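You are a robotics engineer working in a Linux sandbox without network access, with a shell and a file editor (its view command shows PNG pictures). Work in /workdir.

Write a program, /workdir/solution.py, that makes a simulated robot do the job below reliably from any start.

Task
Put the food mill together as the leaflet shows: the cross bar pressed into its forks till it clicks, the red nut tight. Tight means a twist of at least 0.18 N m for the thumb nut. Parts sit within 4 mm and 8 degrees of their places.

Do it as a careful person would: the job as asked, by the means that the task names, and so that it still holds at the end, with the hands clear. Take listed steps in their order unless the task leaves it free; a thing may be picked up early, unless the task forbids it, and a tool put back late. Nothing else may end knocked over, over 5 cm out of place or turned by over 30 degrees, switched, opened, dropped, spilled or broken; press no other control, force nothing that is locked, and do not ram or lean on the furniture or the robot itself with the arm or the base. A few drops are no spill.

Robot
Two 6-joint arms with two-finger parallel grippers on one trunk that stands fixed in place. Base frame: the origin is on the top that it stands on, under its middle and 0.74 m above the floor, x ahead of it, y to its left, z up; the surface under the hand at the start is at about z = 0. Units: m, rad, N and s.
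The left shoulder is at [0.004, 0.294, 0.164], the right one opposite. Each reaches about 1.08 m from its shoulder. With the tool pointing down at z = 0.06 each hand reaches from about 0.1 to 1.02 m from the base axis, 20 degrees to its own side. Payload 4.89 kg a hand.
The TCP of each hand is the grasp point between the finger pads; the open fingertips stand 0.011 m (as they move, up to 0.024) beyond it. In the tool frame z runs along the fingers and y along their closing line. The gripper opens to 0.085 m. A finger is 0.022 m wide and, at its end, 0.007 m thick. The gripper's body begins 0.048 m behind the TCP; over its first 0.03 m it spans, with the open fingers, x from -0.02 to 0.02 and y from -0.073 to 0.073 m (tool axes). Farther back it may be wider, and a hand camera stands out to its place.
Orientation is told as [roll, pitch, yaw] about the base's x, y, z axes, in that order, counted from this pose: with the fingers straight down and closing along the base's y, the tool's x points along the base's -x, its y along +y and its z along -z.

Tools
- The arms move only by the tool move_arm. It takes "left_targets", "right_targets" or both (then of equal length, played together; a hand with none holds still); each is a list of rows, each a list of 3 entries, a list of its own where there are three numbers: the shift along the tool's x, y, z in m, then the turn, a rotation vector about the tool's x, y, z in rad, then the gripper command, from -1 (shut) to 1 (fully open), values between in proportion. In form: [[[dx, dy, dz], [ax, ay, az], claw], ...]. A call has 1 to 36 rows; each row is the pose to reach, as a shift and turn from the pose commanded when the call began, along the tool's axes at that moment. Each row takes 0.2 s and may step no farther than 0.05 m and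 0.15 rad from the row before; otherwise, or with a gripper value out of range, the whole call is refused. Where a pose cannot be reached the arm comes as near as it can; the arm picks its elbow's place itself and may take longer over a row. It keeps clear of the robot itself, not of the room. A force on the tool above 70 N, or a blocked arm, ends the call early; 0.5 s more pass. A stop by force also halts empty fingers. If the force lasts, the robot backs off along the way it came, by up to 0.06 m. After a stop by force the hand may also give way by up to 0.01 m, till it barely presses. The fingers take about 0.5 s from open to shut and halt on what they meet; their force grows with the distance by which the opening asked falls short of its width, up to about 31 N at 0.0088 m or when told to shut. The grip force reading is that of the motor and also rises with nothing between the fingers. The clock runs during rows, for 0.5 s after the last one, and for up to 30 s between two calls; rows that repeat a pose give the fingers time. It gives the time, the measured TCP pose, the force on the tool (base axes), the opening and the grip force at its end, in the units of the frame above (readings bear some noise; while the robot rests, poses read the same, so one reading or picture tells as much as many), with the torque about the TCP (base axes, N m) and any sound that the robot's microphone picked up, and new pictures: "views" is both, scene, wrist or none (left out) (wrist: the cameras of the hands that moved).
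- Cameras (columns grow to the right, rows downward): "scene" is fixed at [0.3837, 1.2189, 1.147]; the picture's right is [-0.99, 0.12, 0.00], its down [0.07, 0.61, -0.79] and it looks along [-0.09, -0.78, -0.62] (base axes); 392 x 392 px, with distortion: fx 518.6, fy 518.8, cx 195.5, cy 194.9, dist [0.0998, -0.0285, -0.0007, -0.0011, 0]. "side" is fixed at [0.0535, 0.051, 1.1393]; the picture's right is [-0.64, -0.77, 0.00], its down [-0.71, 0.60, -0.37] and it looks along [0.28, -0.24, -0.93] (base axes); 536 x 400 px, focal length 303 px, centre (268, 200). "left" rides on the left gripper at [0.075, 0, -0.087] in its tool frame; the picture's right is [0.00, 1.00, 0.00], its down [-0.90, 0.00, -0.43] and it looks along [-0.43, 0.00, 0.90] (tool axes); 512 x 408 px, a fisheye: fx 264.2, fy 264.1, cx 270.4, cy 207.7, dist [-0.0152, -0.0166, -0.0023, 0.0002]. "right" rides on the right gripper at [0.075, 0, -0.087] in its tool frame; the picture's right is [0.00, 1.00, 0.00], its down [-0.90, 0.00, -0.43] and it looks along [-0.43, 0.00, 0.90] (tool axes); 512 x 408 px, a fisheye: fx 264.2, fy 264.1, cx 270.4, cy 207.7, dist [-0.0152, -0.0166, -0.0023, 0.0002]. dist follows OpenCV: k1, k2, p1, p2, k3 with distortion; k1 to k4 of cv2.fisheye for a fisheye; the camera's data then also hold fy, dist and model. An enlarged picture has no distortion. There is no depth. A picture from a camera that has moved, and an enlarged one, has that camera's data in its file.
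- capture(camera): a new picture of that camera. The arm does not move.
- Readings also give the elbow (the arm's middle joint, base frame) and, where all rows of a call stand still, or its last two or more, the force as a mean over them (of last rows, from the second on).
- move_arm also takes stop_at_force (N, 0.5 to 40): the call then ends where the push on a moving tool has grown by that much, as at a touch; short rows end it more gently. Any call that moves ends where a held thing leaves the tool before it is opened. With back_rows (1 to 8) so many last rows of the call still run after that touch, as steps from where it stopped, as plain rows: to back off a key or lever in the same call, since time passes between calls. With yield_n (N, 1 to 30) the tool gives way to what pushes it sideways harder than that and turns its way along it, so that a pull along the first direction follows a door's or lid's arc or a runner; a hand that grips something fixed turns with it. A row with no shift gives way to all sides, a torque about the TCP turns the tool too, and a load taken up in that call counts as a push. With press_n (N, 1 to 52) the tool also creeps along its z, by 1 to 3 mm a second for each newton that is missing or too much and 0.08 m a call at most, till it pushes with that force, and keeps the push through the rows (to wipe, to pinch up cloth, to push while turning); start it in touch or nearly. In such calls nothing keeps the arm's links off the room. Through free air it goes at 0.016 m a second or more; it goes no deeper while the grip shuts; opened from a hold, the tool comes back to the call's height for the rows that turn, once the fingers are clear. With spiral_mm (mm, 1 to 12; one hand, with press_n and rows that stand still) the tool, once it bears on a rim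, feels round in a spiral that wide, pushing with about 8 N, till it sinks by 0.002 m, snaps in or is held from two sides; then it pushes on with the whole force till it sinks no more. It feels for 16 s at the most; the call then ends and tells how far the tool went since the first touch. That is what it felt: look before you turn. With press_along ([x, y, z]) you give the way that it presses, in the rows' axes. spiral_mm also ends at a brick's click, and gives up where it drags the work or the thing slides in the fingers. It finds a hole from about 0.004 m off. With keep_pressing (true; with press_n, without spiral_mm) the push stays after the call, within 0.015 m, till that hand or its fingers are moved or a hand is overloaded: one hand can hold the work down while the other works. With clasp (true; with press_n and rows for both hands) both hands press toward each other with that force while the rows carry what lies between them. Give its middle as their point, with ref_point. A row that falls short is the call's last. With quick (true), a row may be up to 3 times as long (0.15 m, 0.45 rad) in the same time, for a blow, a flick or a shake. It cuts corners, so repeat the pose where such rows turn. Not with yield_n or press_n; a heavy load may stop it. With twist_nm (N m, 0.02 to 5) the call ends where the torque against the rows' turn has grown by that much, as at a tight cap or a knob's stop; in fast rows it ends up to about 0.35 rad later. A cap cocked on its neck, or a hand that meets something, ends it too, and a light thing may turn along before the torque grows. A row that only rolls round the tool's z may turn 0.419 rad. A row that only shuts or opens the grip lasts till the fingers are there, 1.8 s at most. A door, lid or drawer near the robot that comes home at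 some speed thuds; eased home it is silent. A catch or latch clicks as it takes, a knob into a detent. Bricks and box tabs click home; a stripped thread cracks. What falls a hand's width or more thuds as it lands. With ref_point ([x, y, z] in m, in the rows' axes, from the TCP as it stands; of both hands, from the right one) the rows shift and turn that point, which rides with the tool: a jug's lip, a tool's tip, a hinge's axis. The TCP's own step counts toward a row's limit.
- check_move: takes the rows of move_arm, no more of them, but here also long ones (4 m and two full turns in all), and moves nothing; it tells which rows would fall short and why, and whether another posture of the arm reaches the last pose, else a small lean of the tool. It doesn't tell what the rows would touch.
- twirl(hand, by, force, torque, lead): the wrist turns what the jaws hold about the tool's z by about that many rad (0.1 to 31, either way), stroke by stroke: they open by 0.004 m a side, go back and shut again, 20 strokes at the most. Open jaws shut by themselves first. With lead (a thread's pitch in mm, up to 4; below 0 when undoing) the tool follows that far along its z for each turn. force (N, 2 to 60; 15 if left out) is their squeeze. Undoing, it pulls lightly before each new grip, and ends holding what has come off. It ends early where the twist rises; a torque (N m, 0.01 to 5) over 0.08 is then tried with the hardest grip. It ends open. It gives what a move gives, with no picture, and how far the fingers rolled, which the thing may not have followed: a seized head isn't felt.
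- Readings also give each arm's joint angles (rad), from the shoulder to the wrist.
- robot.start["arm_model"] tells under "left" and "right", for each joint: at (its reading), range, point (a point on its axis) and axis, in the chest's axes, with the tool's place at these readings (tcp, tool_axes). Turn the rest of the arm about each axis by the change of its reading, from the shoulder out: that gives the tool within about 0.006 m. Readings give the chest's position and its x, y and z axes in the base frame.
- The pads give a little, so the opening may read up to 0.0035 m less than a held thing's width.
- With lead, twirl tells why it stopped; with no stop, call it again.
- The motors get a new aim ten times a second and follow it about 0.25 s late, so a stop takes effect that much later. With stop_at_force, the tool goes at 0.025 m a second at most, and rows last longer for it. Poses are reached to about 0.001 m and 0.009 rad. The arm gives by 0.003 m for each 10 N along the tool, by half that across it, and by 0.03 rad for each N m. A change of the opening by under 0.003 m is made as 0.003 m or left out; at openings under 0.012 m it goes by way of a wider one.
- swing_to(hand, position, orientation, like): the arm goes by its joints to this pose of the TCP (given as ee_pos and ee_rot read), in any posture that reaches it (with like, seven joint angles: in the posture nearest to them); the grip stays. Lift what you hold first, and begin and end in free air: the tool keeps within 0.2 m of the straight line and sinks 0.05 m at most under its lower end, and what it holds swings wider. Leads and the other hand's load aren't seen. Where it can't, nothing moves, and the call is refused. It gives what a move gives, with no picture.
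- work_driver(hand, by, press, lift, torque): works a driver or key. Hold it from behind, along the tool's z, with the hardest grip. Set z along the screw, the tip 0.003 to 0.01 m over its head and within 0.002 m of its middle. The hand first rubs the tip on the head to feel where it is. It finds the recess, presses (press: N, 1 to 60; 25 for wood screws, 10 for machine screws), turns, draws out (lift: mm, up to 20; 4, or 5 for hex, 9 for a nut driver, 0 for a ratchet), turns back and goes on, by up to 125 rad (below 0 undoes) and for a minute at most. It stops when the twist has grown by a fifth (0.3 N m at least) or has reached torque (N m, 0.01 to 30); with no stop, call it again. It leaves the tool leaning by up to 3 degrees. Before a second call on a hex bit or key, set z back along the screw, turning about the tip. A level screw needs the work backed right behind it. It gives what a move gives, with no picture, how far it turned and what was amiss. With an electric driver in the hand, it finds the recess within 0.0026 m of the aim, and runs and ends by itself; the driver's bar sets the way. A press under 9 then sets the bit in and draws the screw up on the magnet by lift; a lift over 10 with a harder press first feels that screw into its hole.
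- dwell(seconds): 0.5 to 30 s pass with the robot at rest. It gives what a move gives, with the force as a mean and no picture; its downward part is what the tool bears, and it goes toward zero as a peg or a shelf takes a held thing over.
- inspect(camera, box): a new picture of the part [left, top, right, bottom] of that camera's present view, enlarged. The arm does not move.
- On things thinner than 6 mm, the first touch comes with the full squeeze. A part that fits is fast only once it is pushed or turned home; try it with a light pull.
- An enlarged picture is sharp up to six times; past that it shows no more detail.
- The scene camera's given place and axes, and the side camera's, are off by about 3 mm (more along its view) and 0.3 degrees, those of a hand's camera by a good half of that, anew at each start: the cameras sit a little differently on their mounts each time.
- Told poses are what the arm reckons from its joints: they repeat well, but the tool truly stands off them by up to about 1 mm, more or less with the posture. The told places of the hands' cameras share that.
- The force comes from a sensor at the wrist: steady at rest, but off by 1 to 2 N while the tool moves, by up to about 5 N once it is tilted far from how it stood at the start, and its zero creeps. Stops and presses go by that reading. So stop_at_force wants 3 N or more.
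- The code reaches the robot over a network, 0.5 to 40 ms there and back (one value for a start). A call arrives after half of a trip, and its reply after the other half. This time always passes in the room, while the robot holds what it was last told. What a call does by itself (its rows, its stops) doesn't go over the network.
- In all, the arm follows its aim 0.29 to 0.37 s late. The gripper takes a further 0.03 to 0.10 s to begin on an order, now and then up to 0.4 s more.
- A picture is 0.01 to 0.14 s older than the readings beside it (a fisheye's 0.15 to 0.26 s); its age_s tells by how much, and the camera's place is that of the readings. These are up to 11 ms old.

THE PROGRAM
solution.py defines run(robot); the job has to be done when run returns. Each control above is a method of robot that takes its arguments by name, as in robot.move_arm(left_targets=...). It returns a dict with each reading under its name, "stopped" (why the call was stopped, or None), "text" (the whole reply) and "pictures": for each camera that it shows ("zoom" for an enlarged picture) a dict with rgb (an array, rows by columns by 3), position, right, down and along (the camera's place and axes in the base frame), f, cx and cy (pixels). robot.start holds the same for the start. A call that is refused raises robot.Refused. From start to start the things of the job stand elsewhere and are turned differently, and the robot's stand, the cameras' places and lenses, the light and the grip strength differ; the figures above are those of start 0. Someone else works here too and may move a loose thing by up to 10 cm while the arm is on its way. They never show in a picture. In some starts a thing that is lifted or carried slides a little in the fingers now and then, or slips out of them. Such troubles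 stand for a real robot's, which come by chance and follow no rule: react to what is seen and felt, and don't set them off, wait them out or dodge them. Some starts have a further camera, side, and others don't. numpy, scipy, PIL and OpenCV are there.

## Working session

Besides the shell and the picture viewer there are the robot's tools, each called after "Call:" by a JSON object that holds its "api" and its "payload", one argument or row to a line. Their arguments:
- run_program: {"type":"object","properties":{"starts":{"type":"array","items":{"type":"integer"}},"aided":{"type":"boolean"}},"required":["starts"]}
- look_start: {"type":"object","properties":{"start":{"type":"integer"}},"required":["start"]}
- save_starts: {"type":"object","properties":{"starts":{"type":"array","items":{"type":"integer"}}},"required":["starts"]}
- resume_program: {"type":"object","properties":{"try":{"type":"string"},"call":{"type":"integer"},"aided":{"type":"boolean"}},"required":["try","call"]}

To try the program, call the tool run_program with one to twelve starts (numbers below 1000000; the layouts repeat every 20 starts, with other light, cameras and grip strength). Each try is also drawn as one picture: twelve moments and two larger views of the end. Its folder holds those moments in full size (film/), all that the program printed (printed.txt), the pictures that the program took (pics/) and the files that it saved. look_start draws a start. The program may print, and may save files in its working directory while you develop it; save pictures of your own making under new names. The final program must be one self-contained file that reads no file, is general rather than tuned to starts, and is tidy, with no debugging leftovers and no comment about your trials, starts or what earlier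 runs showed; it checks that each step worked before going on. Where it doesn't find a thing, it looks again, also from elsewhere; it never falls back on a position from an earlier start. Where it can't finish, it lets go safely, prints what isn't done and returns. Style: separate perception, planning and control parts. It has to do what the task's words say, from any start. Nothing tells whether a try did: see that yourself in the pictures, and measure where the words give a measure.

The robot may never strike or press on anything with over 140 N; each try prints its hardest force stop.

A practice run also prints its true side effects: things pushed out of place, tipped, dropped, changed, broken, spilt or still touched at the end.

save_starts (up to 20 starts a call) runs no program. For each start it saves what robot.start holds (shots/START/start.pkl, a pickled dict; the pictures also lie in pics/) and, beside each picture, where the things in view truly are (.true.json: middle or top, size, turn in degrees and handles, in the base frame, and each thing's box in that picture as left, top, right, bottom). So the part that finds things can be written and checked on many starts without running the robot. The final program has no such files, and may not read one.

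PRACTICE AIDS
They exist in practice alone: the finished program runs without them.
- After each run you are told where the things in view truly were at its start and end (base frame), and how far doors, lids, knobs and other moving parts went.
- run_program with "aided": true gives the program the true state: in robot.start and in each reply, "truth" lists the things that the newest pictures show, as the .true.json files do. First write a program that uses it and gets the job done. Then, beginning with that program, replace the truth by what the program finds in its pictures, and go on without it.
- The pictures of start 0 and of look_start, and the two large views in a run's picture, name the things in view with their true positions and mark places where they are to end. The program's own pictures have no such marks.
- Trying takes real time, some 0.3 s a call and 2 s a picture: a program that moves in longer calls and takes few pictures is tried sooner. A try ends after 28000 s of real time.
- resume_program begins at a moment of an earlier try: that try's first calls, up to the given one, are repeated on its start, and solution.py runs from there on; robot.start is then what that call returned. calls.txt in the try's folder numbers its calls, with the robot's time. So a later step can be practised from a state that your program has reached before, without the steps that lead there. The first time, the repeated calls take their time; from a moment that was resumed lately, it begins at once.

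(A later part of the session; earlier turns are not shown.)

View /workdir/pics/scenes.png

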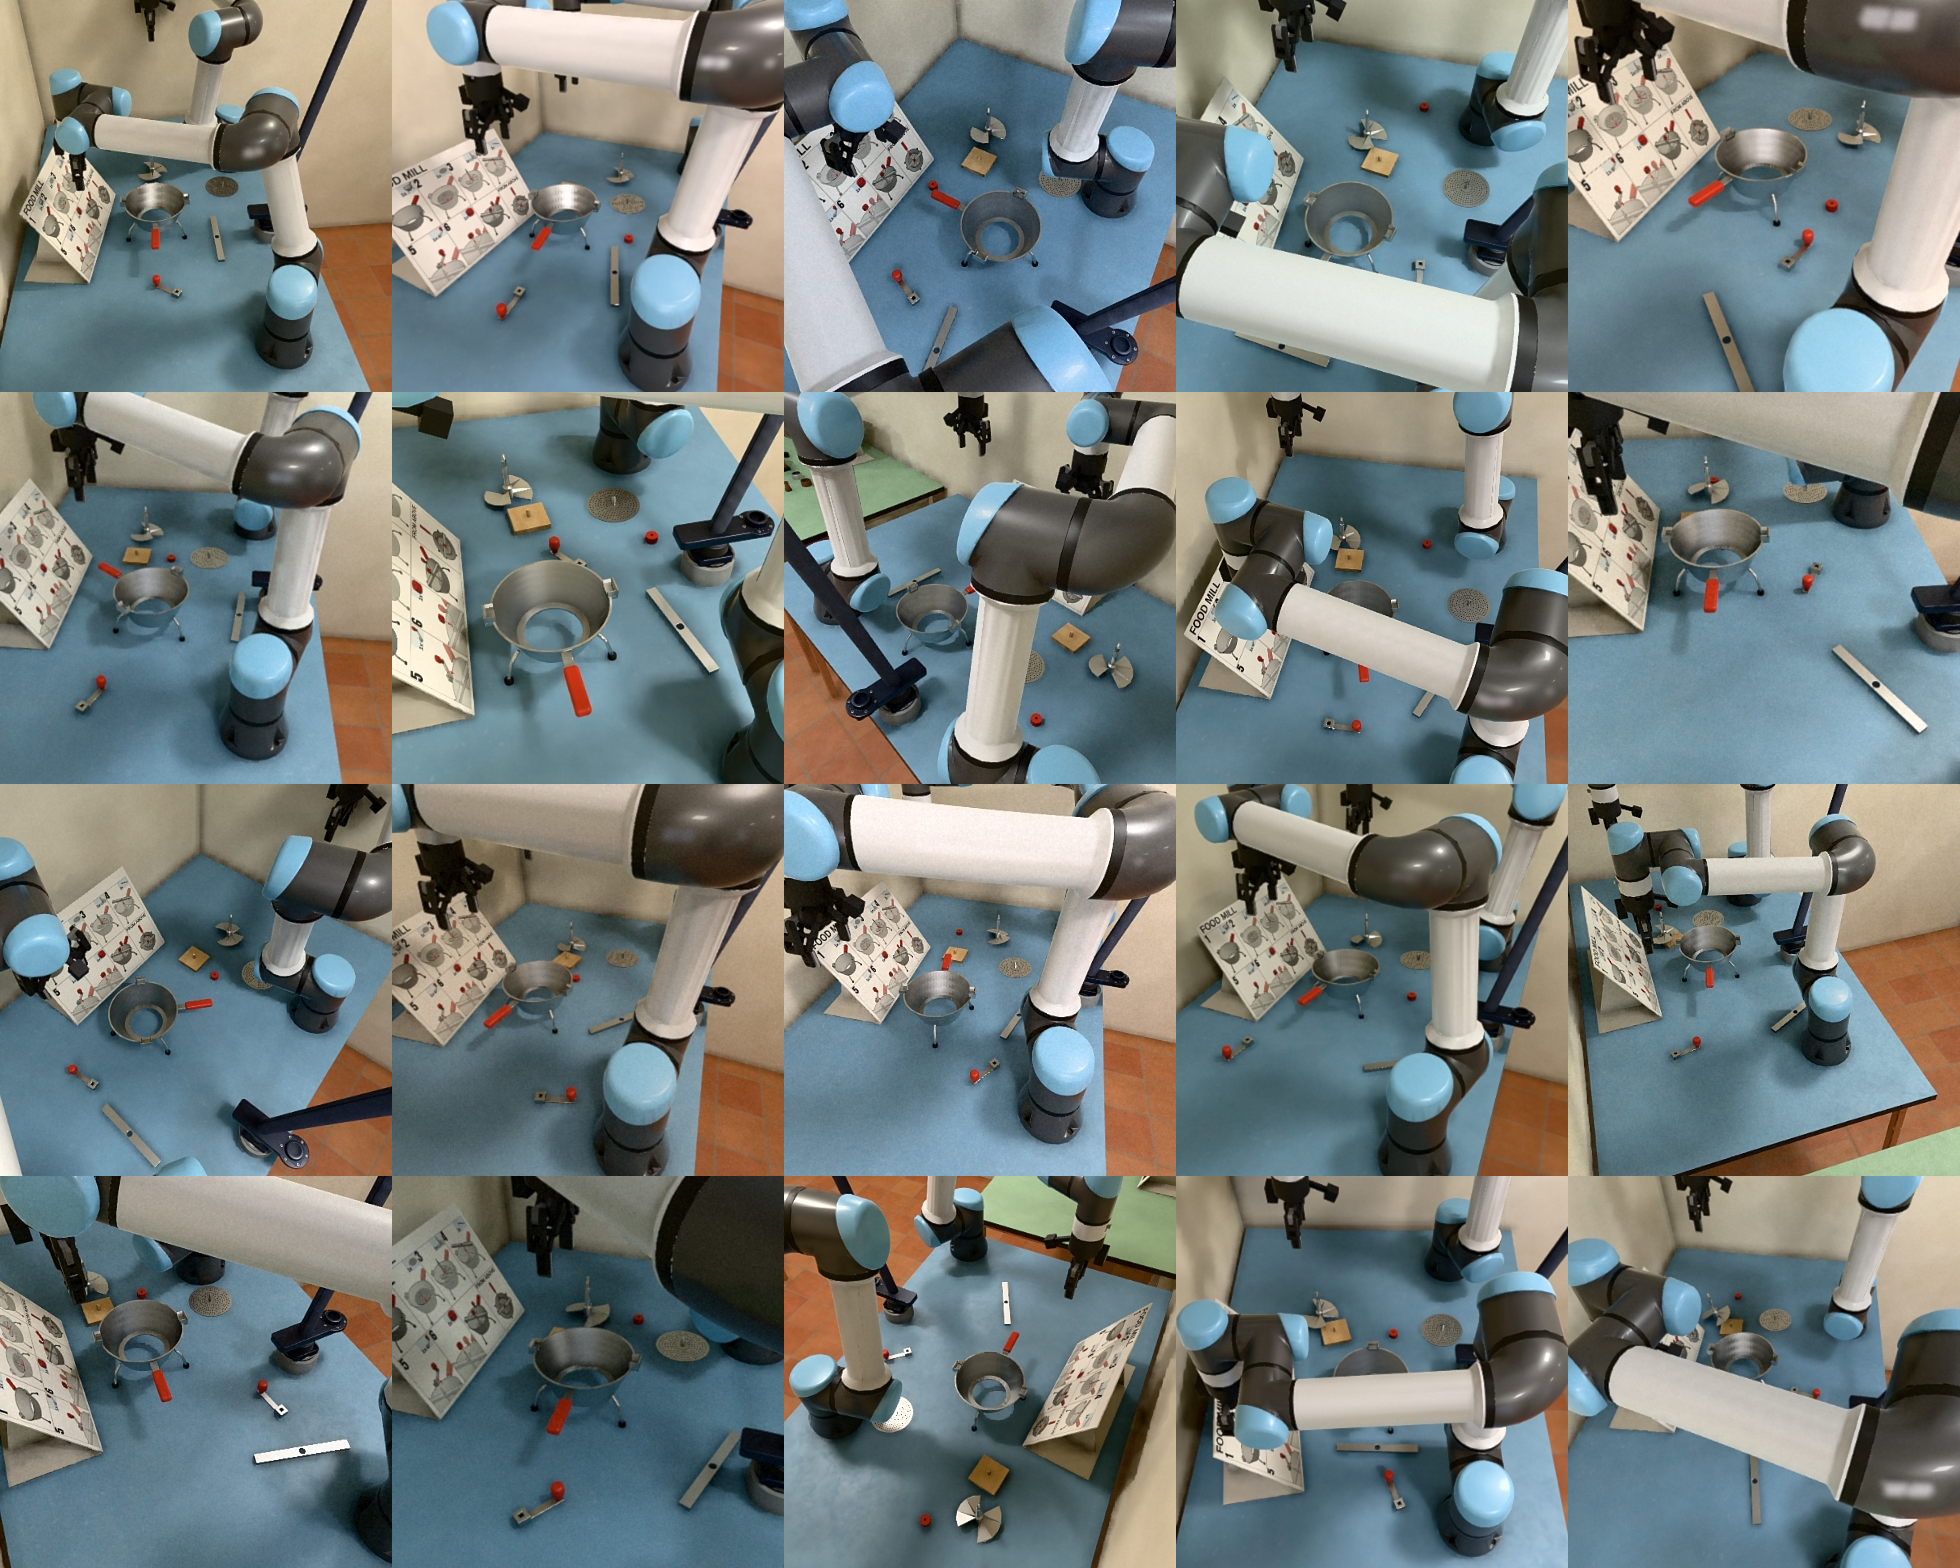

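```bash
mkdir -p /workdir/dev; cd /workdir; cat > dev/base.py <<'EOF'
import numpy as np, cv2, pickle
from scipy.spatial.transform import Rotation as Rot
R0=np.diag([-1.,1.,-1.])
def rpy2R(r): return Rot.from_euler('xyz',r).as_matrix()@R0
def R2rpy(R): return Rot.from_matrix(R@R0.T).as_euler('xyz')
class Arm:
    def __init__(s,robot,side):
        s.robot=robot; s.side=side; s.last=robot.start; s.claw=float(np.clip(robot.start[side+'_opening']/0.085*2-1,-1,1))
    @property
    def p(s): return np.array(s.last[s.side+'_ee_pos'])
    @property
    def R(s): return rpy2R(s.last[s.side+'_ee_rot'])
    def rows(s,rows,**kw):
        s.last=s.robot.move_arm(**{s.side+'_targets':rows},**kw); return s.last
    def go(s,p=None,R=None,claw=None,step=0.04,astep=0.14,hold=0,**kw):
        if claw is not None: s.claw=claw
        while True:
            p0,Rc=s.p,s.R
            d=Rc.T@(np.array(p if p is not None else p0)-p0); a=Rot.from_matrix(Rc.T@(R if R is not None else Rc)).as_rotvec()
            n=int(max(1,np.ceil(np.linalg.norm(d)/step),np.ceil(np.linalg.norm(a)/astep)))
            m=min(n,36-hold)
            rows=[[list(map(float,d*(i+1)/n)),list(map(float,a*(i+1)/n)),s.claw] for i in range(m)]
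            rows+= [rows[-1]]*hold
            r=s.rows(rows,**kw)
            if m==n or r['stopped']: return r
def save(name,pic):
    cv2.imwrite(name+'.png',pic['rgb'][...,::-1]); pickle.dump(pic,open(name+'.pkl','wb'))
def project(pic,P):
    P=np.atleast_2d(P)-pic['position']
    x,y,z=P@pic['right'],P@pic['down'],P@pic['along']
    if pic.get('model')=='fisheye':
        r=np.hypot(x,y); t=np.arctan2(r,z); k=pic['dist']
        td=t*(1+k[0]*t**2+k[1]*t**4+k[2]*t**6+k[3]*t**8); s=td/np.maximum(r,1e-12); u,v=x*s,y*s
    else:
        u,v=x/z,y/z
        if pic.get('model')=='radial':
            k=pic['dist']; r2=u*u+v*v; f=1+k[0]*r2+k[1]*r2**2+k[4]*r2**3
            u,v=u*f+2*k[2]*u*v+k[3]*(r2+2*u*u), v*f+k[2]*(r2+2*v*v)+2*k[3]*u*v
    return np.stack([pic['cx']+pic['f']*u,pic['cy']+pic.get('fy',pic['f'])*v],-1)
def zoom(robot,cam,pic,P,half):
    c=project(pic,P)[0]; d=np.linalg.norm(np.array(P)-pic['position']); h=half/d*pic['f']
    H,W=pic['rgb'].shape[:2]
    box=[int(max(0,c[0]-h)),int(max(0,c[1]-h)),int(min(W,c[0]+h)),int(min(H,c[1]+h))]
    return robot.inspect(camera=cam,box=box)
def look_pose(target,dist,az,el):
    """tool pose so that the camera looks at target from dist, heading az, looking down by el."""
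    pitch=-(np.radians(90-25.54)-el)
    R=rpy2R([0,pitch,az]); along=R@np.array([-0.431,0,0.902])
    cam=np.array(target)-dist*along
    return cam-R@np.array([0.075,0,-0.087]),R
EOF
cat dev/base.py > solution.py; cat >> solution.py <<'EOF'
def run(robot):
    L=Arm(robot,'left')
    p,R=look_pose([0.628,-0.069,0.15],0.36,np.radians(-10),np.radians(42))
    print(p,R2rpy(R))
    L.go([0.45,0.05,0.36])
    r=L.go(p,R,views='wrist'); print(r['text'])
    pic=r['pictures']['left']; save('leaf',pic)
    r=robot.inspect(camera='left',box=[110,90,430,330]); print(r['text']); save('leafz',r['pictures']['zoom'])
    print({k:v for k,v in r['pictures']['zoom'].items() if k!='rgb'},r['pictures']['zoom']['rgb'].shape)
    k=0
    for y in (110,200):
        for x in (120,190,260,330):
            r=robot.inspect(camera='left',box=[x,y,x+100,y+100]); save('leafz%d'%k,r['pictures']['zoom']); k+=1
EOF
```

```text
(no output)
```

Call:
{"api": "run_program", "payload": {
  "starts": [0]
}}

```text
start 0: the program ran to its end; ended at 3 s after 11 calls; force stops 0; side effects: none; picture: runs/002_start0/film.png
truly, at the start (base frame, m): food mill bowl middle [0.364, -0.022, 0.064], turned -3.0 degrees; sieve disc middle [0.112, -0.265, 0.014], turned -116.0 degrees; paddle middle [0.359, -0.376, 0.056], turned 4.0 degrees; mill crank middle [0.349, 0.205, 0.02], turned -127.0 degrees; cross bar middle [0.172, 0.007, 0.005], turned 89.0 degrees; thumb nut middle [0.172, -0.458, 0.008], turned -19.0 degrees; leaflet middle [0.628, -0.069, 0.133], turned -100.0 degrees
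truly, at the end (base frame, m): food mill bowl middle [0.364, -0.022, 0.064], turned -3.0 degrees; sieve disc middle [0.112, -0.265, 0.014], turned -116.0 degrees; paddle middle [0.359, -0.376, 0.056], turned 4.0 degrees; mill crank middle [0.349, 0.205, 0.02], turned -127.0 degrees; cross bar middle [0.172, 0.007, 0.005], turned 89.0 degrees; thumb nut middle [0.172, -0.458, 0.008], turned -19.0 degrees; leaflet middle [0.628, -0.069, 0.133], turned -100.0 degrees; paddle stand middle [0.369, -0.252, 0.016], turned -114.0 degrees
[ 0.46560743 -0.04036581  0.3390639 ] [ 0.         -0.39200095 -0.17453293]
time: 2.8
left_ee_pos: [0.4662, -0.0411, 0.3398]
left_ee_rot: [0.002, -0.386, -0.175]
left_ft_force: [-0.2, -0.1, 1.4]
left_ft_torque: [0.01, 0.02, 0.02]
left_opening: 0.0853
left_gripper_force: 0.0
left_joint angles: [0.705, 0.112, 0.0, 1.6, 2.049, 1.763, 0.497]
left_elbow: [0.0911, 0.3842, 0.5859]
right_ee_pos: [0.327, -0.7201, 0.401]
right_ee_rot: [0.0, 0.0, 0.0]
right_ft_force: [0.1, -0.2, -0.3]
right_ft_torque: [0.02, 0.02, 0.0]
right_opening: 0.0853
right_gripper_force: 0.1
right_joint angles: [-1.183, -0.255, 0.0, 1.653, 1.396, 1.571, -1.183]
right_elbow: [0.0259, -0.3178, 0.5751]
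left joints allow a turn about the tool's z of: [3.491, -2.443]
chest position: [-0.0001, 0.0, 0.164]
chest axes: [[1.0, 0.0, 0.0], [0.0, 1.0, 0.0], [0.0, 0.0, 1.0]]
1.25 times; it has an f, cx and cy of its own
{'position': array([ 0.3653, -0.0233,  0.3916]), 'right': array([ 1.727e-01,  9.850e-01, -2.000e-04]), 'down': array([ 0.6635, -0.1162,  0.7391]), 'along': array([ 0.7279, -0.1277, -0.6736]), 'f': 329.5, 'cx': 256.7, 'cy': 251.2, 'age_s': 0.218} (512, 512, 3)
```

```bash
cd /workdir; ls -R runs/002_start0; cat runs/002_start0/calls.txt; python3 -c "
from PIL import Image
W=Image.new('RGB',(512*4,512*2))
for i in range(8):
    W.paste(Image.open(f'/workdir/runs/002_start0/leafz{i}.png').rotate(180),(512*(3-i%4),512*(1-i//4)))
W.save('/workdir/pics/leaf.png')
"
```

```text
runs/002_start0:
calls.txt
film
film.png
leaf.pkl
leaf.png
leafz.pkl
leafz.png
leafz0.pkl
leafz0.png
leafz1.pkl
leafz1.png
leafz2.pkl
leafz2.png
leafz3.pkl
leafz3.png
leafz4.pkl
leafz4.png
leafz5.pkl
leafz5.png
leafz6.pkl
leafz6.png
leafz7.pkl
leafz7.png
pics
printed.txt
solution.py

runs/002_start0/film:
00_0s.png
01_0s.png
02_0s.png
03_0s.png
04_0s.png
05_0s.png
06_3s.png
07_3s.png
08_3s.png
09_3s.png
10_3s.png
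11_3s.png

runs/002_start0/pics:
000_left.json
000_left.png
000_right.json
000_right.png
000_scene.json
000_scene.png
000_side.json
000_side.png
002_left.json
002_left.png
003_zoom.json
003_zoom.png
004_zoom.json
004_zoom.png
005_zoom.json
005_zoom.png
006_zoom.json
006_zoom.png
007_zoom.json
007_zoom.png
008_zoom.json
008_zoom.png
009_zoom.json
009_zoom.png
010_zoom.json
010_zoom.png
011_zoom.json
011_zoom.png
1 1.4 s move_arm
2 2.8 s move_arm
3 2.9 s inspect
4 2.9 s inspect
5 2.9 s inspect
6 3.0 s inspect
7 3.0 s inspect
8 3.0 s inspect
9 3.1 s inspect
10 3.1 s inspect
11 3.1 s inspect
```

View /workdir/pics/leaf.png

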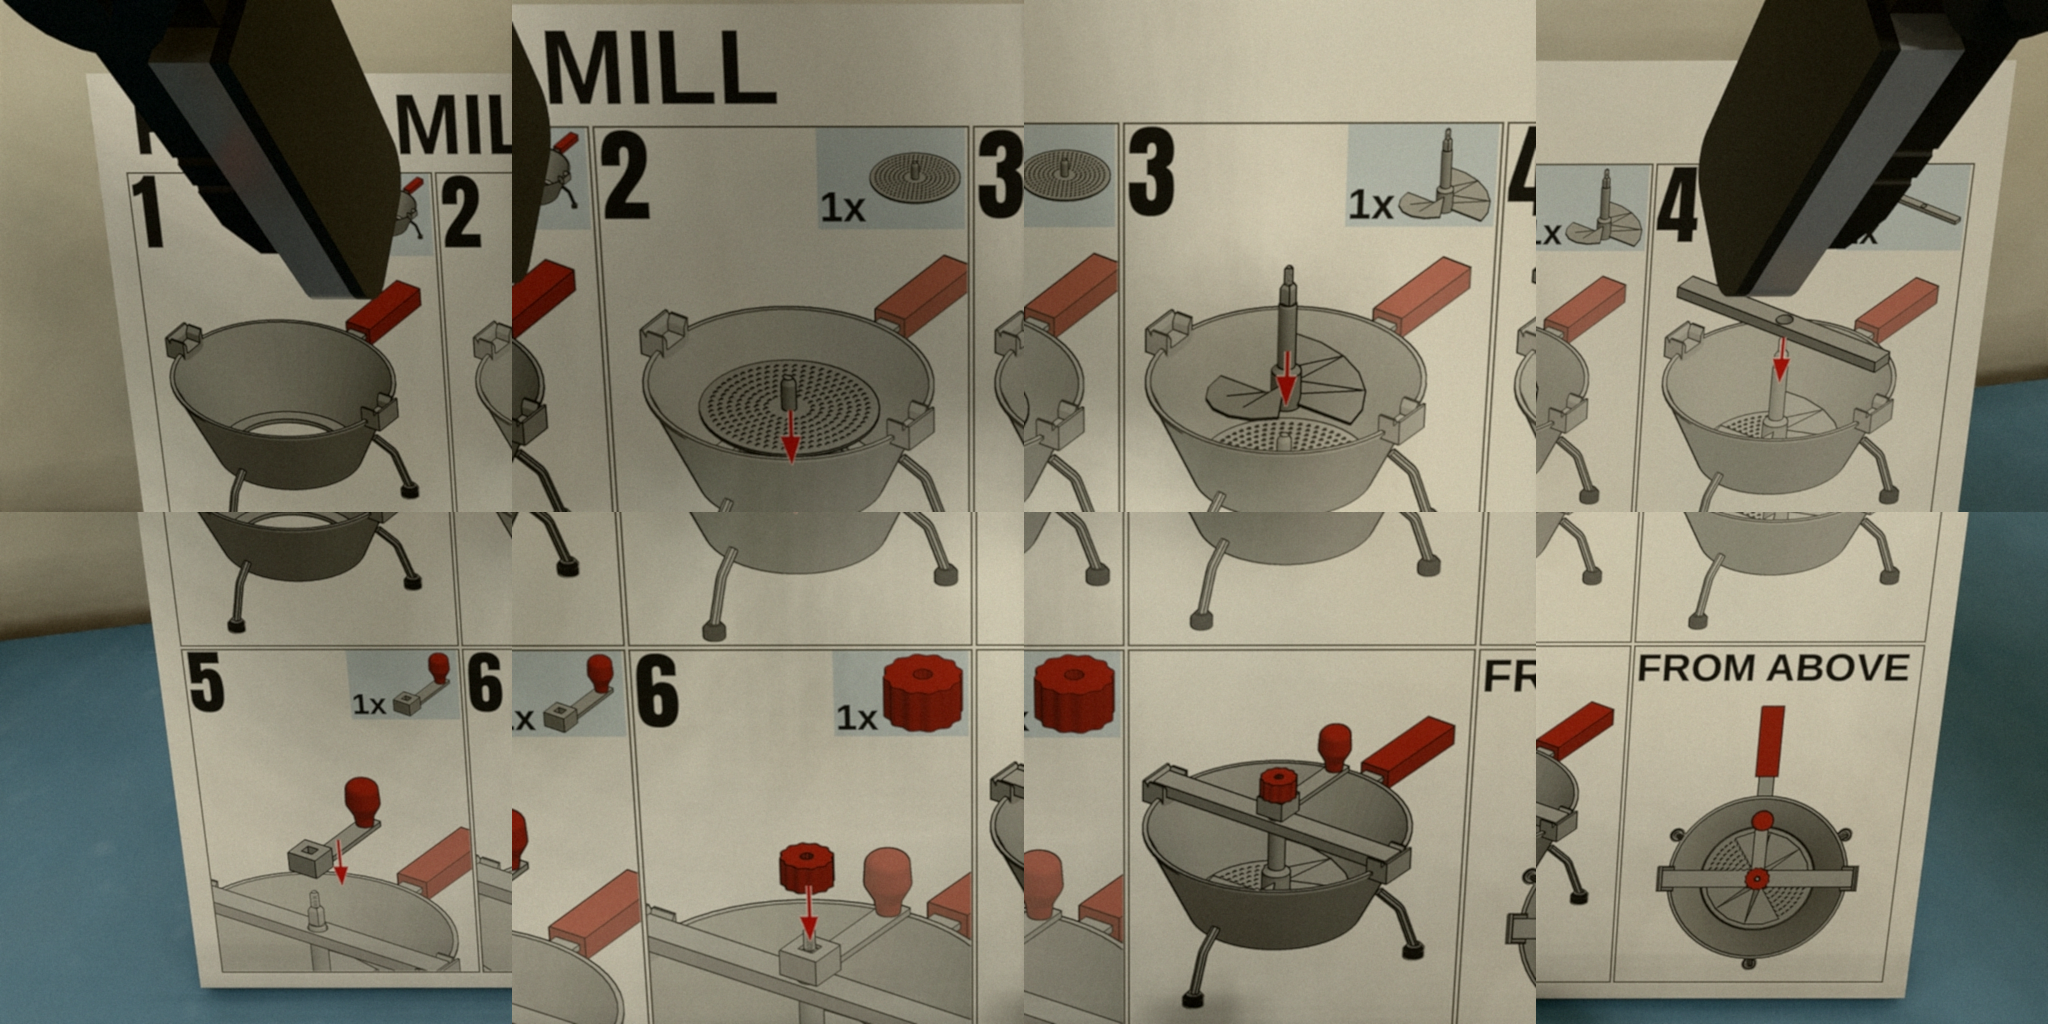

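View /workdir/runs/002_start0/film.png

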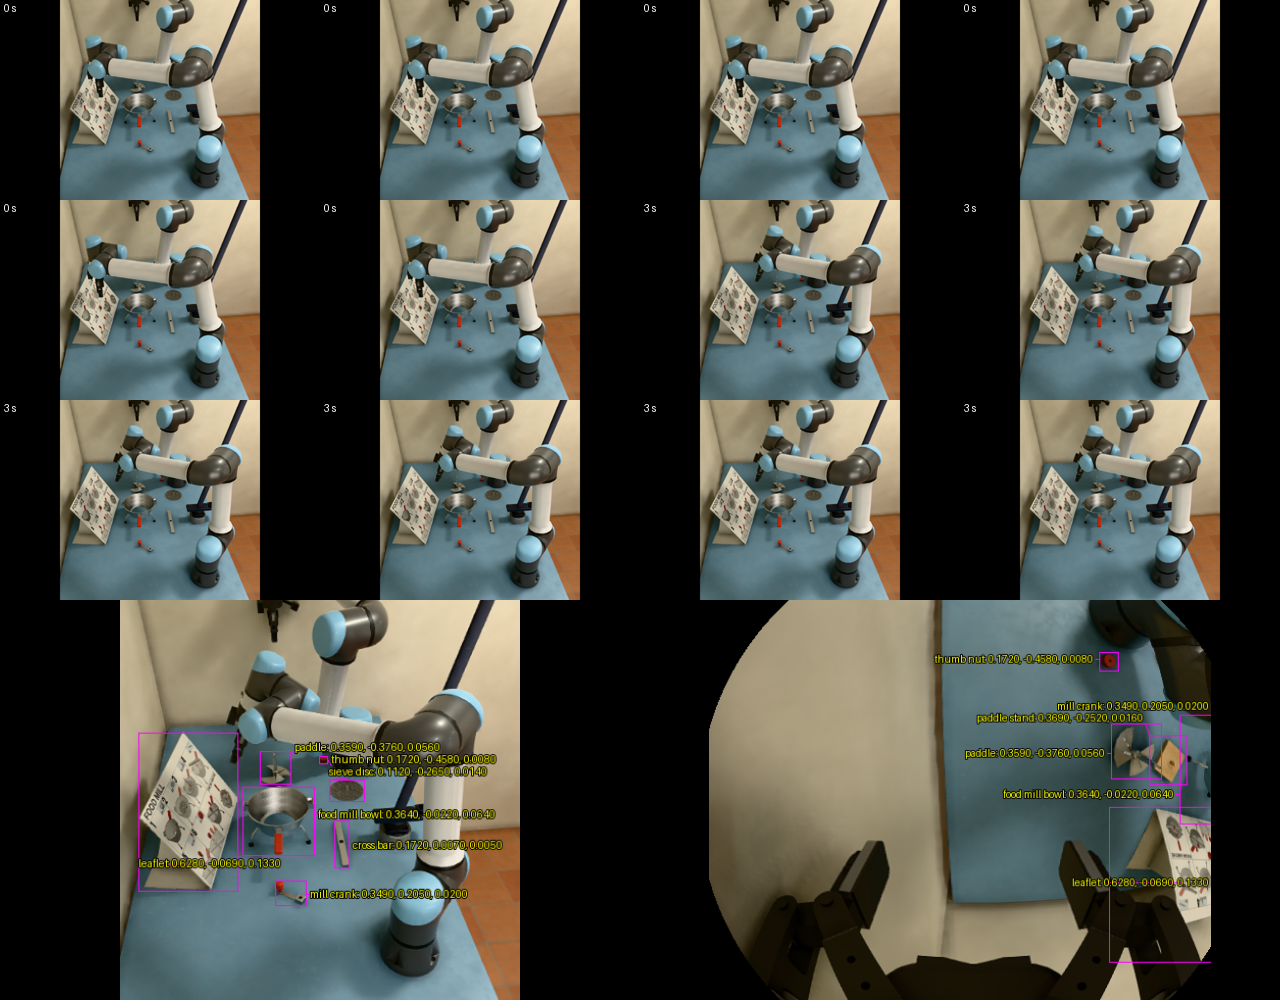

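```bash
cd /workdir; cat dev/base.py > solution.py; cat >> solution.py <<'EOF'
def run(robot):
    L=Arm(robot,'left'); Rr=Arm(robot,'right')
    def view(A,name,P,dist,az,el,halves):
        p,R=look_pose(P,dist,np.radians(az),np.radians(el))
        print(name,p.round(3),R2rpy(R).round(2))
        A.go([A.p[0],A.p[1],max(A.p[2],0.26)])
        A.go([p[0],p[1],max(p[2],0.26)],R)
        r=A.go(p,R,views='wrist',hold=2)
        if r['stopped']: print(r['text'])
        pic=r['pictures'][A.side]; save(name,pic)
        for i,(Q,h) in enumerate(halves):
            save(name+'_z%d'%i,zoom(robot,A.side,pic,P if Q is None else Q,h)['pictures']['zoom'])
    L.go([0.42,0.1,0.33])
    crank=[0.349,0.205,0.02]
    view(L,'crankT',crank,0.17,0,90,[(None,0.055)])
    view(L,'crankS',crank,0.2,53,40,[(None,0.055)])
    bar=[0.172,0.007,0.005]
    view(L,'barT',bar,0.22,180,85,[(None,0.11),(None,0.03),([0.172,0.1,0.005],0.03)])
    bowl=[0.364,-0.07,0.12]
    f1=[0.264,-0.064,0.12]; f2=[0.464,-0.075,0.12]
    view(L,'bowlT',bowl,0.25,180,90,[(None,0.12),(f1,0.03),(f2,0.03)])
    view(L,'forkT',f1,0.15,180,90,[(None,0.025)])
    view(L,'forkS',f1,0.18,180,45,[(None,0.025)])
    view(L,'forkS2',f1,0.18,-90,45,[(None,0.025)])
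    L.go([0.35,0.3,0.33],rpy2R([0,0,0]))
    pad=[0.359,-0.376,0.056]
    view(Rr,'padT',[0.359,-0.376,0.02],0.26,0,90,[(None,0.065),([0.359,-0.376,0.1],0.018)])
    view(Rr,'padS',pad,0.24,60,40,[(None,0.07),([0.359,-0.376,0.095],0.025),([0.359,-0.376,0.02],0.03)])
    view(Rr,'standS',[0.369,-0.252,0.016],0.24,60,50,[(None,0.06)])
    disc=[0.112,-0.265,0.014]
    view(Rr,'discT',disc,0.2,180,80,[(None,0.07),(None,0.025)])
    view(Rr,'discS',disc,0.22,150,45,[(None,0.07),(None,0.025)])
    nut=[0.172,-0.458,0.008]
    view(Rr,'nutS',nut,0.2,180,60,[(None,0.025)])
EOF
```

```text
(no output)
```

Call:
{"api": "run_program", "payload": {
  "starts": [0]
}}

```text
start 0: the program crashed; ended at 19 s after 21 calls; force stops 0; side effects: none; picture: runs/003_start0/film.png
truly, at the start (base frame, m): food mill bowl middle [0.364, -0.022, 0.064], turned -3.0 degrees; sieve disc middle [0.112, -0.265, 0.014], turned -116.0 degrees; paddle middle [0.359, -0.376, 0.056], turned 4.0 degrees; mill crank middle [0.349, 0.205, 0.02], turned -127.0 degrees; cross bar middle [0.172, 0.007, 0.005], turned 89.0 degrees; thumb nut middle [0.172, -0.458, 0.008], turned -19.0 degrees; leaflet middle [0.628, -0.069, 0.133], turned -100.0 degrees
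truly, at the end (base frame, m): food mill bowl middle [0.364, -0.024, 0.064], turned -4.0 degrees; sieve disc middle [0.112, -0.265, 0.014], turned -116.0 degrees; paddle middle [0.359, -0.376, 0.056], turned 4.0 degrees; mill crank middle [0.349, 0.205, 0.02], turned -127.0 degrees; cross bar middle [0.172, 0.007, 0.005], turned 89.0 degrees; thumb nut middle [0.172, -0.458, 0.008], turned -19.0 degrees; paddle stand middle [0.369, -0.252, 0.016], turned -114.0 degrees
crankT [0.379 0.205 0.079] [0.   0.45 0.  ]
crankS [0.32  0.166 0.1  ] [ 0.   -0.43  0.93]
barT [0.151 0.007 0.116] [0.   0.36 3.14]
bowlT [ 0.334 -0.07   0.259] [0.   0.45 3.14]
Traceback (most recent call last):
  File "solution.py", line 71, in run
    view(L,'bowlT',bowl,0.25,180,90,[(None,0.12),(f1,0.03),(f2,0.03)])
    ~~~~^^^^^^^^^^^^^^^^^^^^^^^^^^^^^^^^^^^^^^^^^^^^^^^^^^^^^^^^^^^^^^
  File "solution.py", line 62, in view
    save(name+'_z%d'%i,zoom(robot,A.side,pic,P if Q is None else Q,h)['pictures']['zoom'])
                       ~~~~^^^^^^^^^^^^^^^^^^^^^^^^^^^^^^^^^^^^^^^^^^
  File "solution.py", line 44, in zoom
    return robot.inspect(camera=cam,box=box)
           ~~~~~~~~~~~~~^^^^^^^^^^^^^^^^^^^^
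Refused: -28 is not a number from 0 to 408
```

```bash
cd /workdir; cat > dev/mont.py <<'EOF'
import sys
from PIL import Image, ImageDraw
out=sys.argv[1]; n=int(sys.argv[2]); fs=sys.argv[3:]
S=512
W=Image.new('RGB',(S*n,S*((len(fs)+n-1)//n)))
for i,f in enumerate(fs):
    im=Image.open(f).convert('RGB'); im.thumbnail((S,S)); ImageDraw.Draw(im).text((3,3),'/'.join(f.split('/')[-2:]),fill=(255,255,0)); W.paste(im,(S*(i%n),S*(i//n)))
W.save(out)
EOF
python3 dev/mont.py pics/m.png 4 runs/003_start0/{crank,bar,bowl}*.png
```

```text
(no output)
```

View /workdir/pics/m.png

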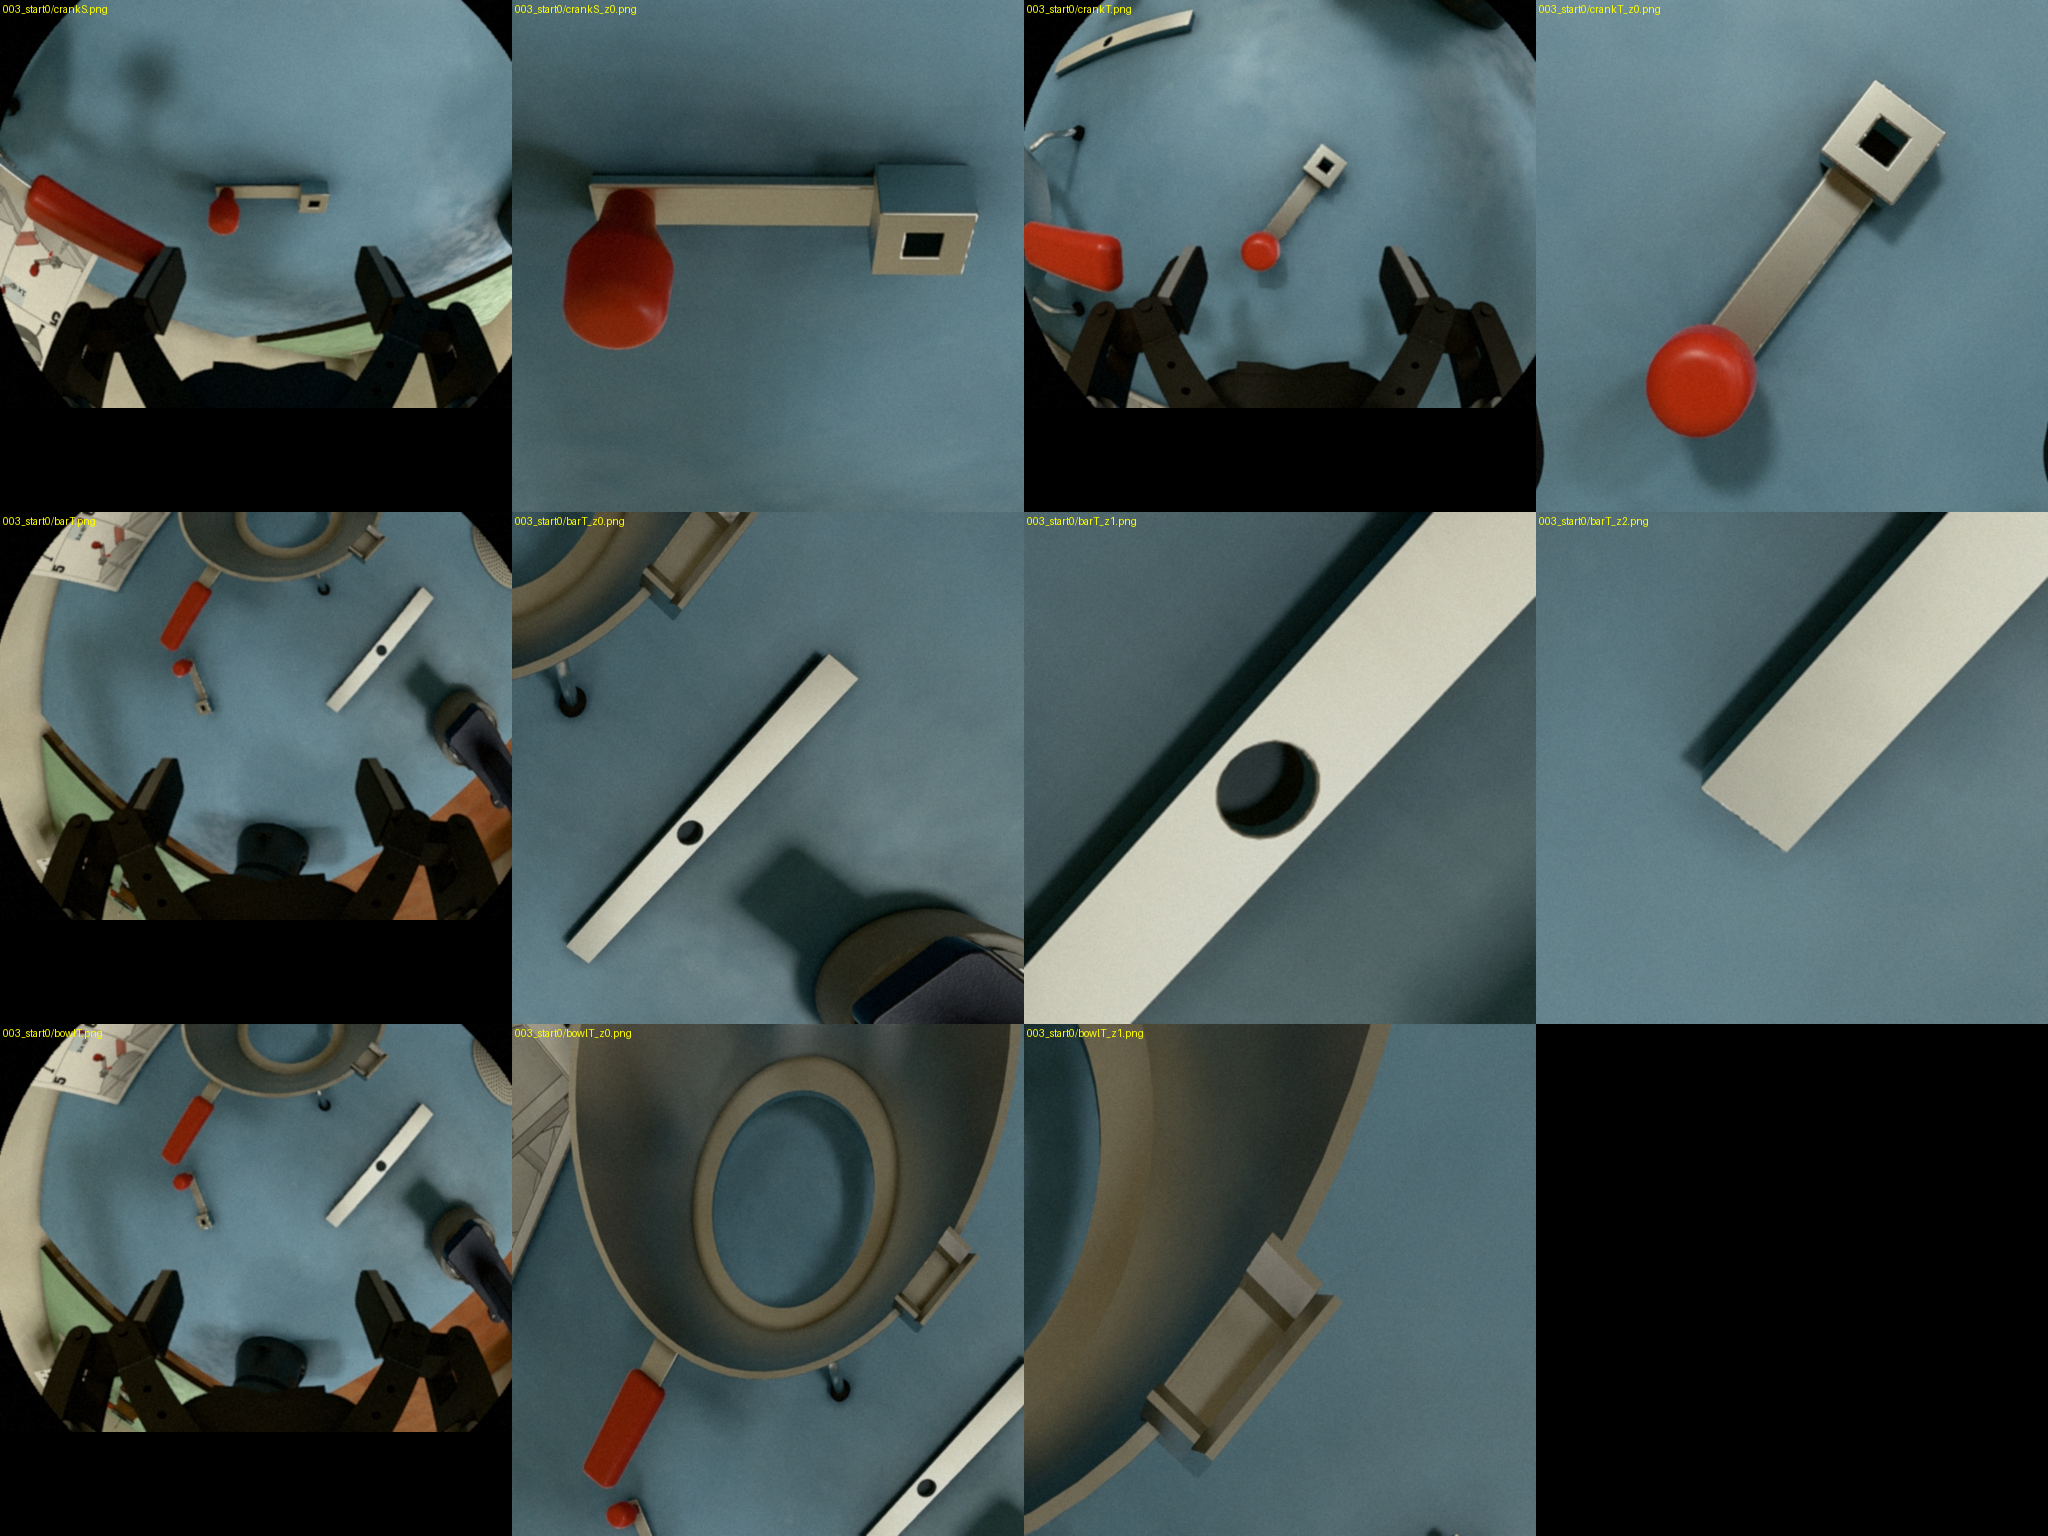

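```bash
cd /workdir; cat >> dev/base.py <<'EOF'
def goto(A,p,rpy,claw=None,**kw):
    """straight line, Euler angles interpolated, yaw kept inside the wrist's range"""
    if claw is not None: A.claw=claw
    q=A.last[A.side+'_joint angles']; e0=np.array(A.last[A.side+'_ee_rot'])
    y0=q[6]-q[0] if A.side=='left' else q[0]-q[6]
    e0[2]+=2*np.pi*np.round((y0-e0[2])/(2*np.pi))
    e1=np.array(rpy,float); p0=A.p; p=np.array(p,float)
    n=int(max(1,np.ceil(np.linalg.norm(p-p0)/0.045),np.ceil(np.linalg.norm(e1-e0)/0.14)))
    pts=[(p0+(p-p0)*i/n,rpy2R(e0+(e1-e0)*i/n)) for i in range(1,n+1)]
    pts+=[pts[-1]]*2
    while pts:
        ch,pts=pts[:20],pts[20:]
        pc,Rc=A.p,A.R
        rows=[[list(map(float,Rc.T@(a-pc))),list(map(float,Rot.from_matrix(Rc.T@b).as_rotvec())),A.claw] for a,b in ch]
        r=A.rows(rows,**(kw if not pts else {}))
        if r['stopped']: print('STOP',r['text']); break
    return r
EOF
cat dev/base.py > solution.py; cat >> solution.py <<'EOF'
def run(robot):
    L=Arm(robot,'left'); Rr=Arm(robot,'right')
    def view(A,name,P,dist,az,el,halves):
        p,R=look_pose(P,dist,np.radians(az),np.radians(el))
        e=R2rpy(R); e[2]=np.radians(az)
        print(name,p.round(3),e.round(2))
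        A.go([A.p[0],A.p[1],max(A.p[2],0.26)])
        goto(A,[p[0],p[1],max(p[2],0.26)],e)
        r=goto(A,p,e,views='wrist')
        print(A.p,A.last[A.side+'_ee_rot'],A.last[A.side+'_joint angles'])
        pic=r['pictures'][A.side]; save(name,pic)
        for i,(Q,h) in enumerate(halves):
            try: save(name+'_z%d'%i,zoom(robot,A.side,pic,P if Q is None else Q,h)['pictures']['zoom'])
            except robot.Refused as x: print(x)
    L.go([0.42,0.1,0.33])
    bowl=[0.364,-0.07,0.12]
    f1=[0.264,-0.064,0.12]; f2=[0.464,-0.075,0.12]
    view(L,'bowlT',bowl,0.25,-90,90,[(None,0.12),(f1,0.03),(f2,0.03),(None,0.06)])
    view(L,'forkT',f1,0.17,-90,90,[(None,0.025)])
    view(L,'forkS',f1,0.22,-180,45,[(None,0.025)])
    view(L,'forkS2',f1,0.22,-90,45,[(None,0.025)])
    view(L,'bowlS',[0.364,-0.07,0.07],0.40,-90,35,[(None,0.13)])
    view(L,'pole',[0.0,0.0,0.1],0.5,-170,35,[(None,0.2)])
    goto(L,[0.35,0.35,0.33],[0,0,0])
    pad=[0.359,-0.376,0.056]
    view(Rr,'padT',[0.359,-0.376,0.02],0.28,0,90,[(None,0.065),([0.359,-0.376,0.1],0.018)])
    view(Rr,'padS',pad,0.26,60,40,[(None,0.07),([0.359,-0.376,0.095],0.025),([0.359,-0.376,0.02],0.03)])
    view(Rr,'padS2',pad,0.26,150,40,[(None,0.07),([0.359,-0.376,0.095],0.025),([0.359,-0.376,0.02],0.03)])
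    view(Rr,'standS',[0.369,-0.252,0.016],0.3,60,55,[(None,0.06)])
    disc=[0.112,-0.265,0.014]
    view(Rr,'discT',disc,0.2,150,75,[(None,0.07),(None,0.025)])
    view(Rr,'discS',disc,0.22,150,45,[(None,0.07),(None,0.025)])
    nut=[0.172,-0.458,0.008]
    view(Rr,'nutS',nut,0.2,150,60,[(None,0.025)])
EOF
```

```text
(no output)
```

Call:
{"api": "run_program", "payload": {
  "starts": [0]
}}

```text
start 0: the program ran to its end; ended at 68 s after 65 calls; force stops 0; side effects: none; picture: runs/004_start0/film.png
truly, at the start (base frame, m): food mill bowl middle [0.364, -0.022, 0.064], turned -3.0 degrees; sieve disc middle [0.112, -0.265, 0.014], turned -116.0 degrees; paddle middle [0.359, -0.376, 0.056], turned 4.0 degrees; mill crank middle [0.349, 0.205, 0.02], turned -127.0 degrees; cross bar middle [0.172, 0.007, 0.005], turned 89.0 degrees; thumb nut middle [0.172, -0.458, 0.008], turned -19.0 degrees; leaflet middle [0.628, -0.069, 0.133], turned -100.0 degrees
truly, at the end (base frame, m): food mill bowl middle [0.364, -0.022, 0.064], turned -3.0 degrees; sieve disc middle [0.112, -0.265, 0.014], turned -116.0 degrees; paddle middle [0.359, -0.376, 0.056], turned 4.0 degrees; mill crank middle [0.349, 0.205, 0.02], turned -127.0 degrees; cross bar middle [0.172, 0.007, 0.005], turned 89.0 degrees; thumb nut middle [0.172, -0.458, 0.008], turned -19.0 degrees; paddle stand middle [0.369, -0.252, 0.016], turned -114.0 degrees
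bowlT [ 0.364 -0.1    0.259] [ 0.    0.45 -1.57]
[ 0.3648 -0.1003  0.2589] [0.0, 0.452, -1.571] [0.923, 0.487, 0.0, 1.152, 1.269, 1.836, -0.597]
forkT [ 0.264 -0.094  0.179] [ 0.    0.45 -1.57]
[ 0.2631 -0.0944  0.1796] [-0.005, 0.447, -1.569] [1.045, 0.415, 0.0, 1.457, 1.477, 1.785, -0.482]
forkS [ 0.32  -0.064  0.218] [ 0.   -0.34 -3.14]
[ 0.2634 -0.0945  0.2295] [-0.005, 0.447, -1.569] [1.045, 0.387, 0.0, 1.367, 1.358, 1.785, -0.482]
forkS2 [ 0.264 -0.008  0.218] [-0.   -0.34 -1.57]
[ 0.2642 -0.0072  0.2184] [-0.001, -0.344, -1.574] [0.695, -0.183, 0.0, 2.168, 2.208, 1.306, -0.85]
bowlS [0.364 0.149 0.26 ] [-0.   -0.51 -1.57]
[0.3642 0.1498 0.2606] [-0.003, -0.513, -1.569] [0.056, -0.41, 0.0, 2.199, 1.817, 1.059, -1.506]
pole [0.297 0.052 0.348] [ 0.   -0.51 -2.97]
[0.2969 0.0528 0.3478] [0.004, -0.513, -2.971] [0.501, -0.016, 0.0, 1.562, 1.133, 1.258, -2.534]
padT [ 0.389 -0.376  0.189] [0.   0.45 0.  ]
[ 0.3891 -0.3757  0.1889] [-0.002, 0.447, 0.0] [-0.209, -0.101, 0.0, 2.03, 1.491, 1.662, -0.19]
padS [ 0.312 -0.458  0.175] [ 0.   -0.43  1.05]
[ 0.3111 -0.4581  0.175 ] [0.002, -0.429, 1.049] [-1.157, -0.747, 0.0, 2.457, 1.443, 1.23, -2.253]
padS2 [ 0.441 -0.423  0.175] [ 0.   -0.43  2.62]
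[ 0.4412 -0.4231  0.1747] [-0.002, -0.421, 2.614] [-0.403, -0.005, 0.0, 1.976, 1.553, 1.518, -3.03]
standS [ 0.327 -0.325  0.188] [ 0.   -0.17  1.05]
[ 0.3264 -0.3247  0.1877] [0.0, -0.161, 1.044] [-0.307, -0.686, 0.0, 2.435, 1.784, 1.415, -1.349]
discT [ 0.107 -0.262  0.108] [0.   0.18 2.62]
[ 0.1067 -0.2618  0.1642] [0.0, 0.185, 2.616] [0.688, -1.058, 0.0, 2.569, 1.578, 1.744, -1.934]
discS [ 0.16  -0.293  0.112] [ 0.   -0.34  2.62]
[ 0.1608 -0.2931  0.2426] [0.002, -0.338, 2.62] [-0.298, -0.927, 0.0, 2.281, 1.021, 1.499, -2.932]
nutS [ 0.188 -0.467  0.1  ] [ 0.   -0.08  2.62]
[ 0.1662 -0.3185  0.257 ] [0.012, -0.297, 2.609] [-0.443, -0.963, 0.0, 2.246, 0.988, 1.557, -3.056]
```

```bash
cd /workdir; python3 dev/mont.py pics/m.png 4 runs/004_start0/{bowlT*,fork*_z0,bowlS*,pole*}.png;  python3 dev/mont.py pics/m2.png 4 runs/004_start0/{pad*_z*,stand*_z*,disc*_z*,nut*_z*}.png
```

```text
(no output)
```

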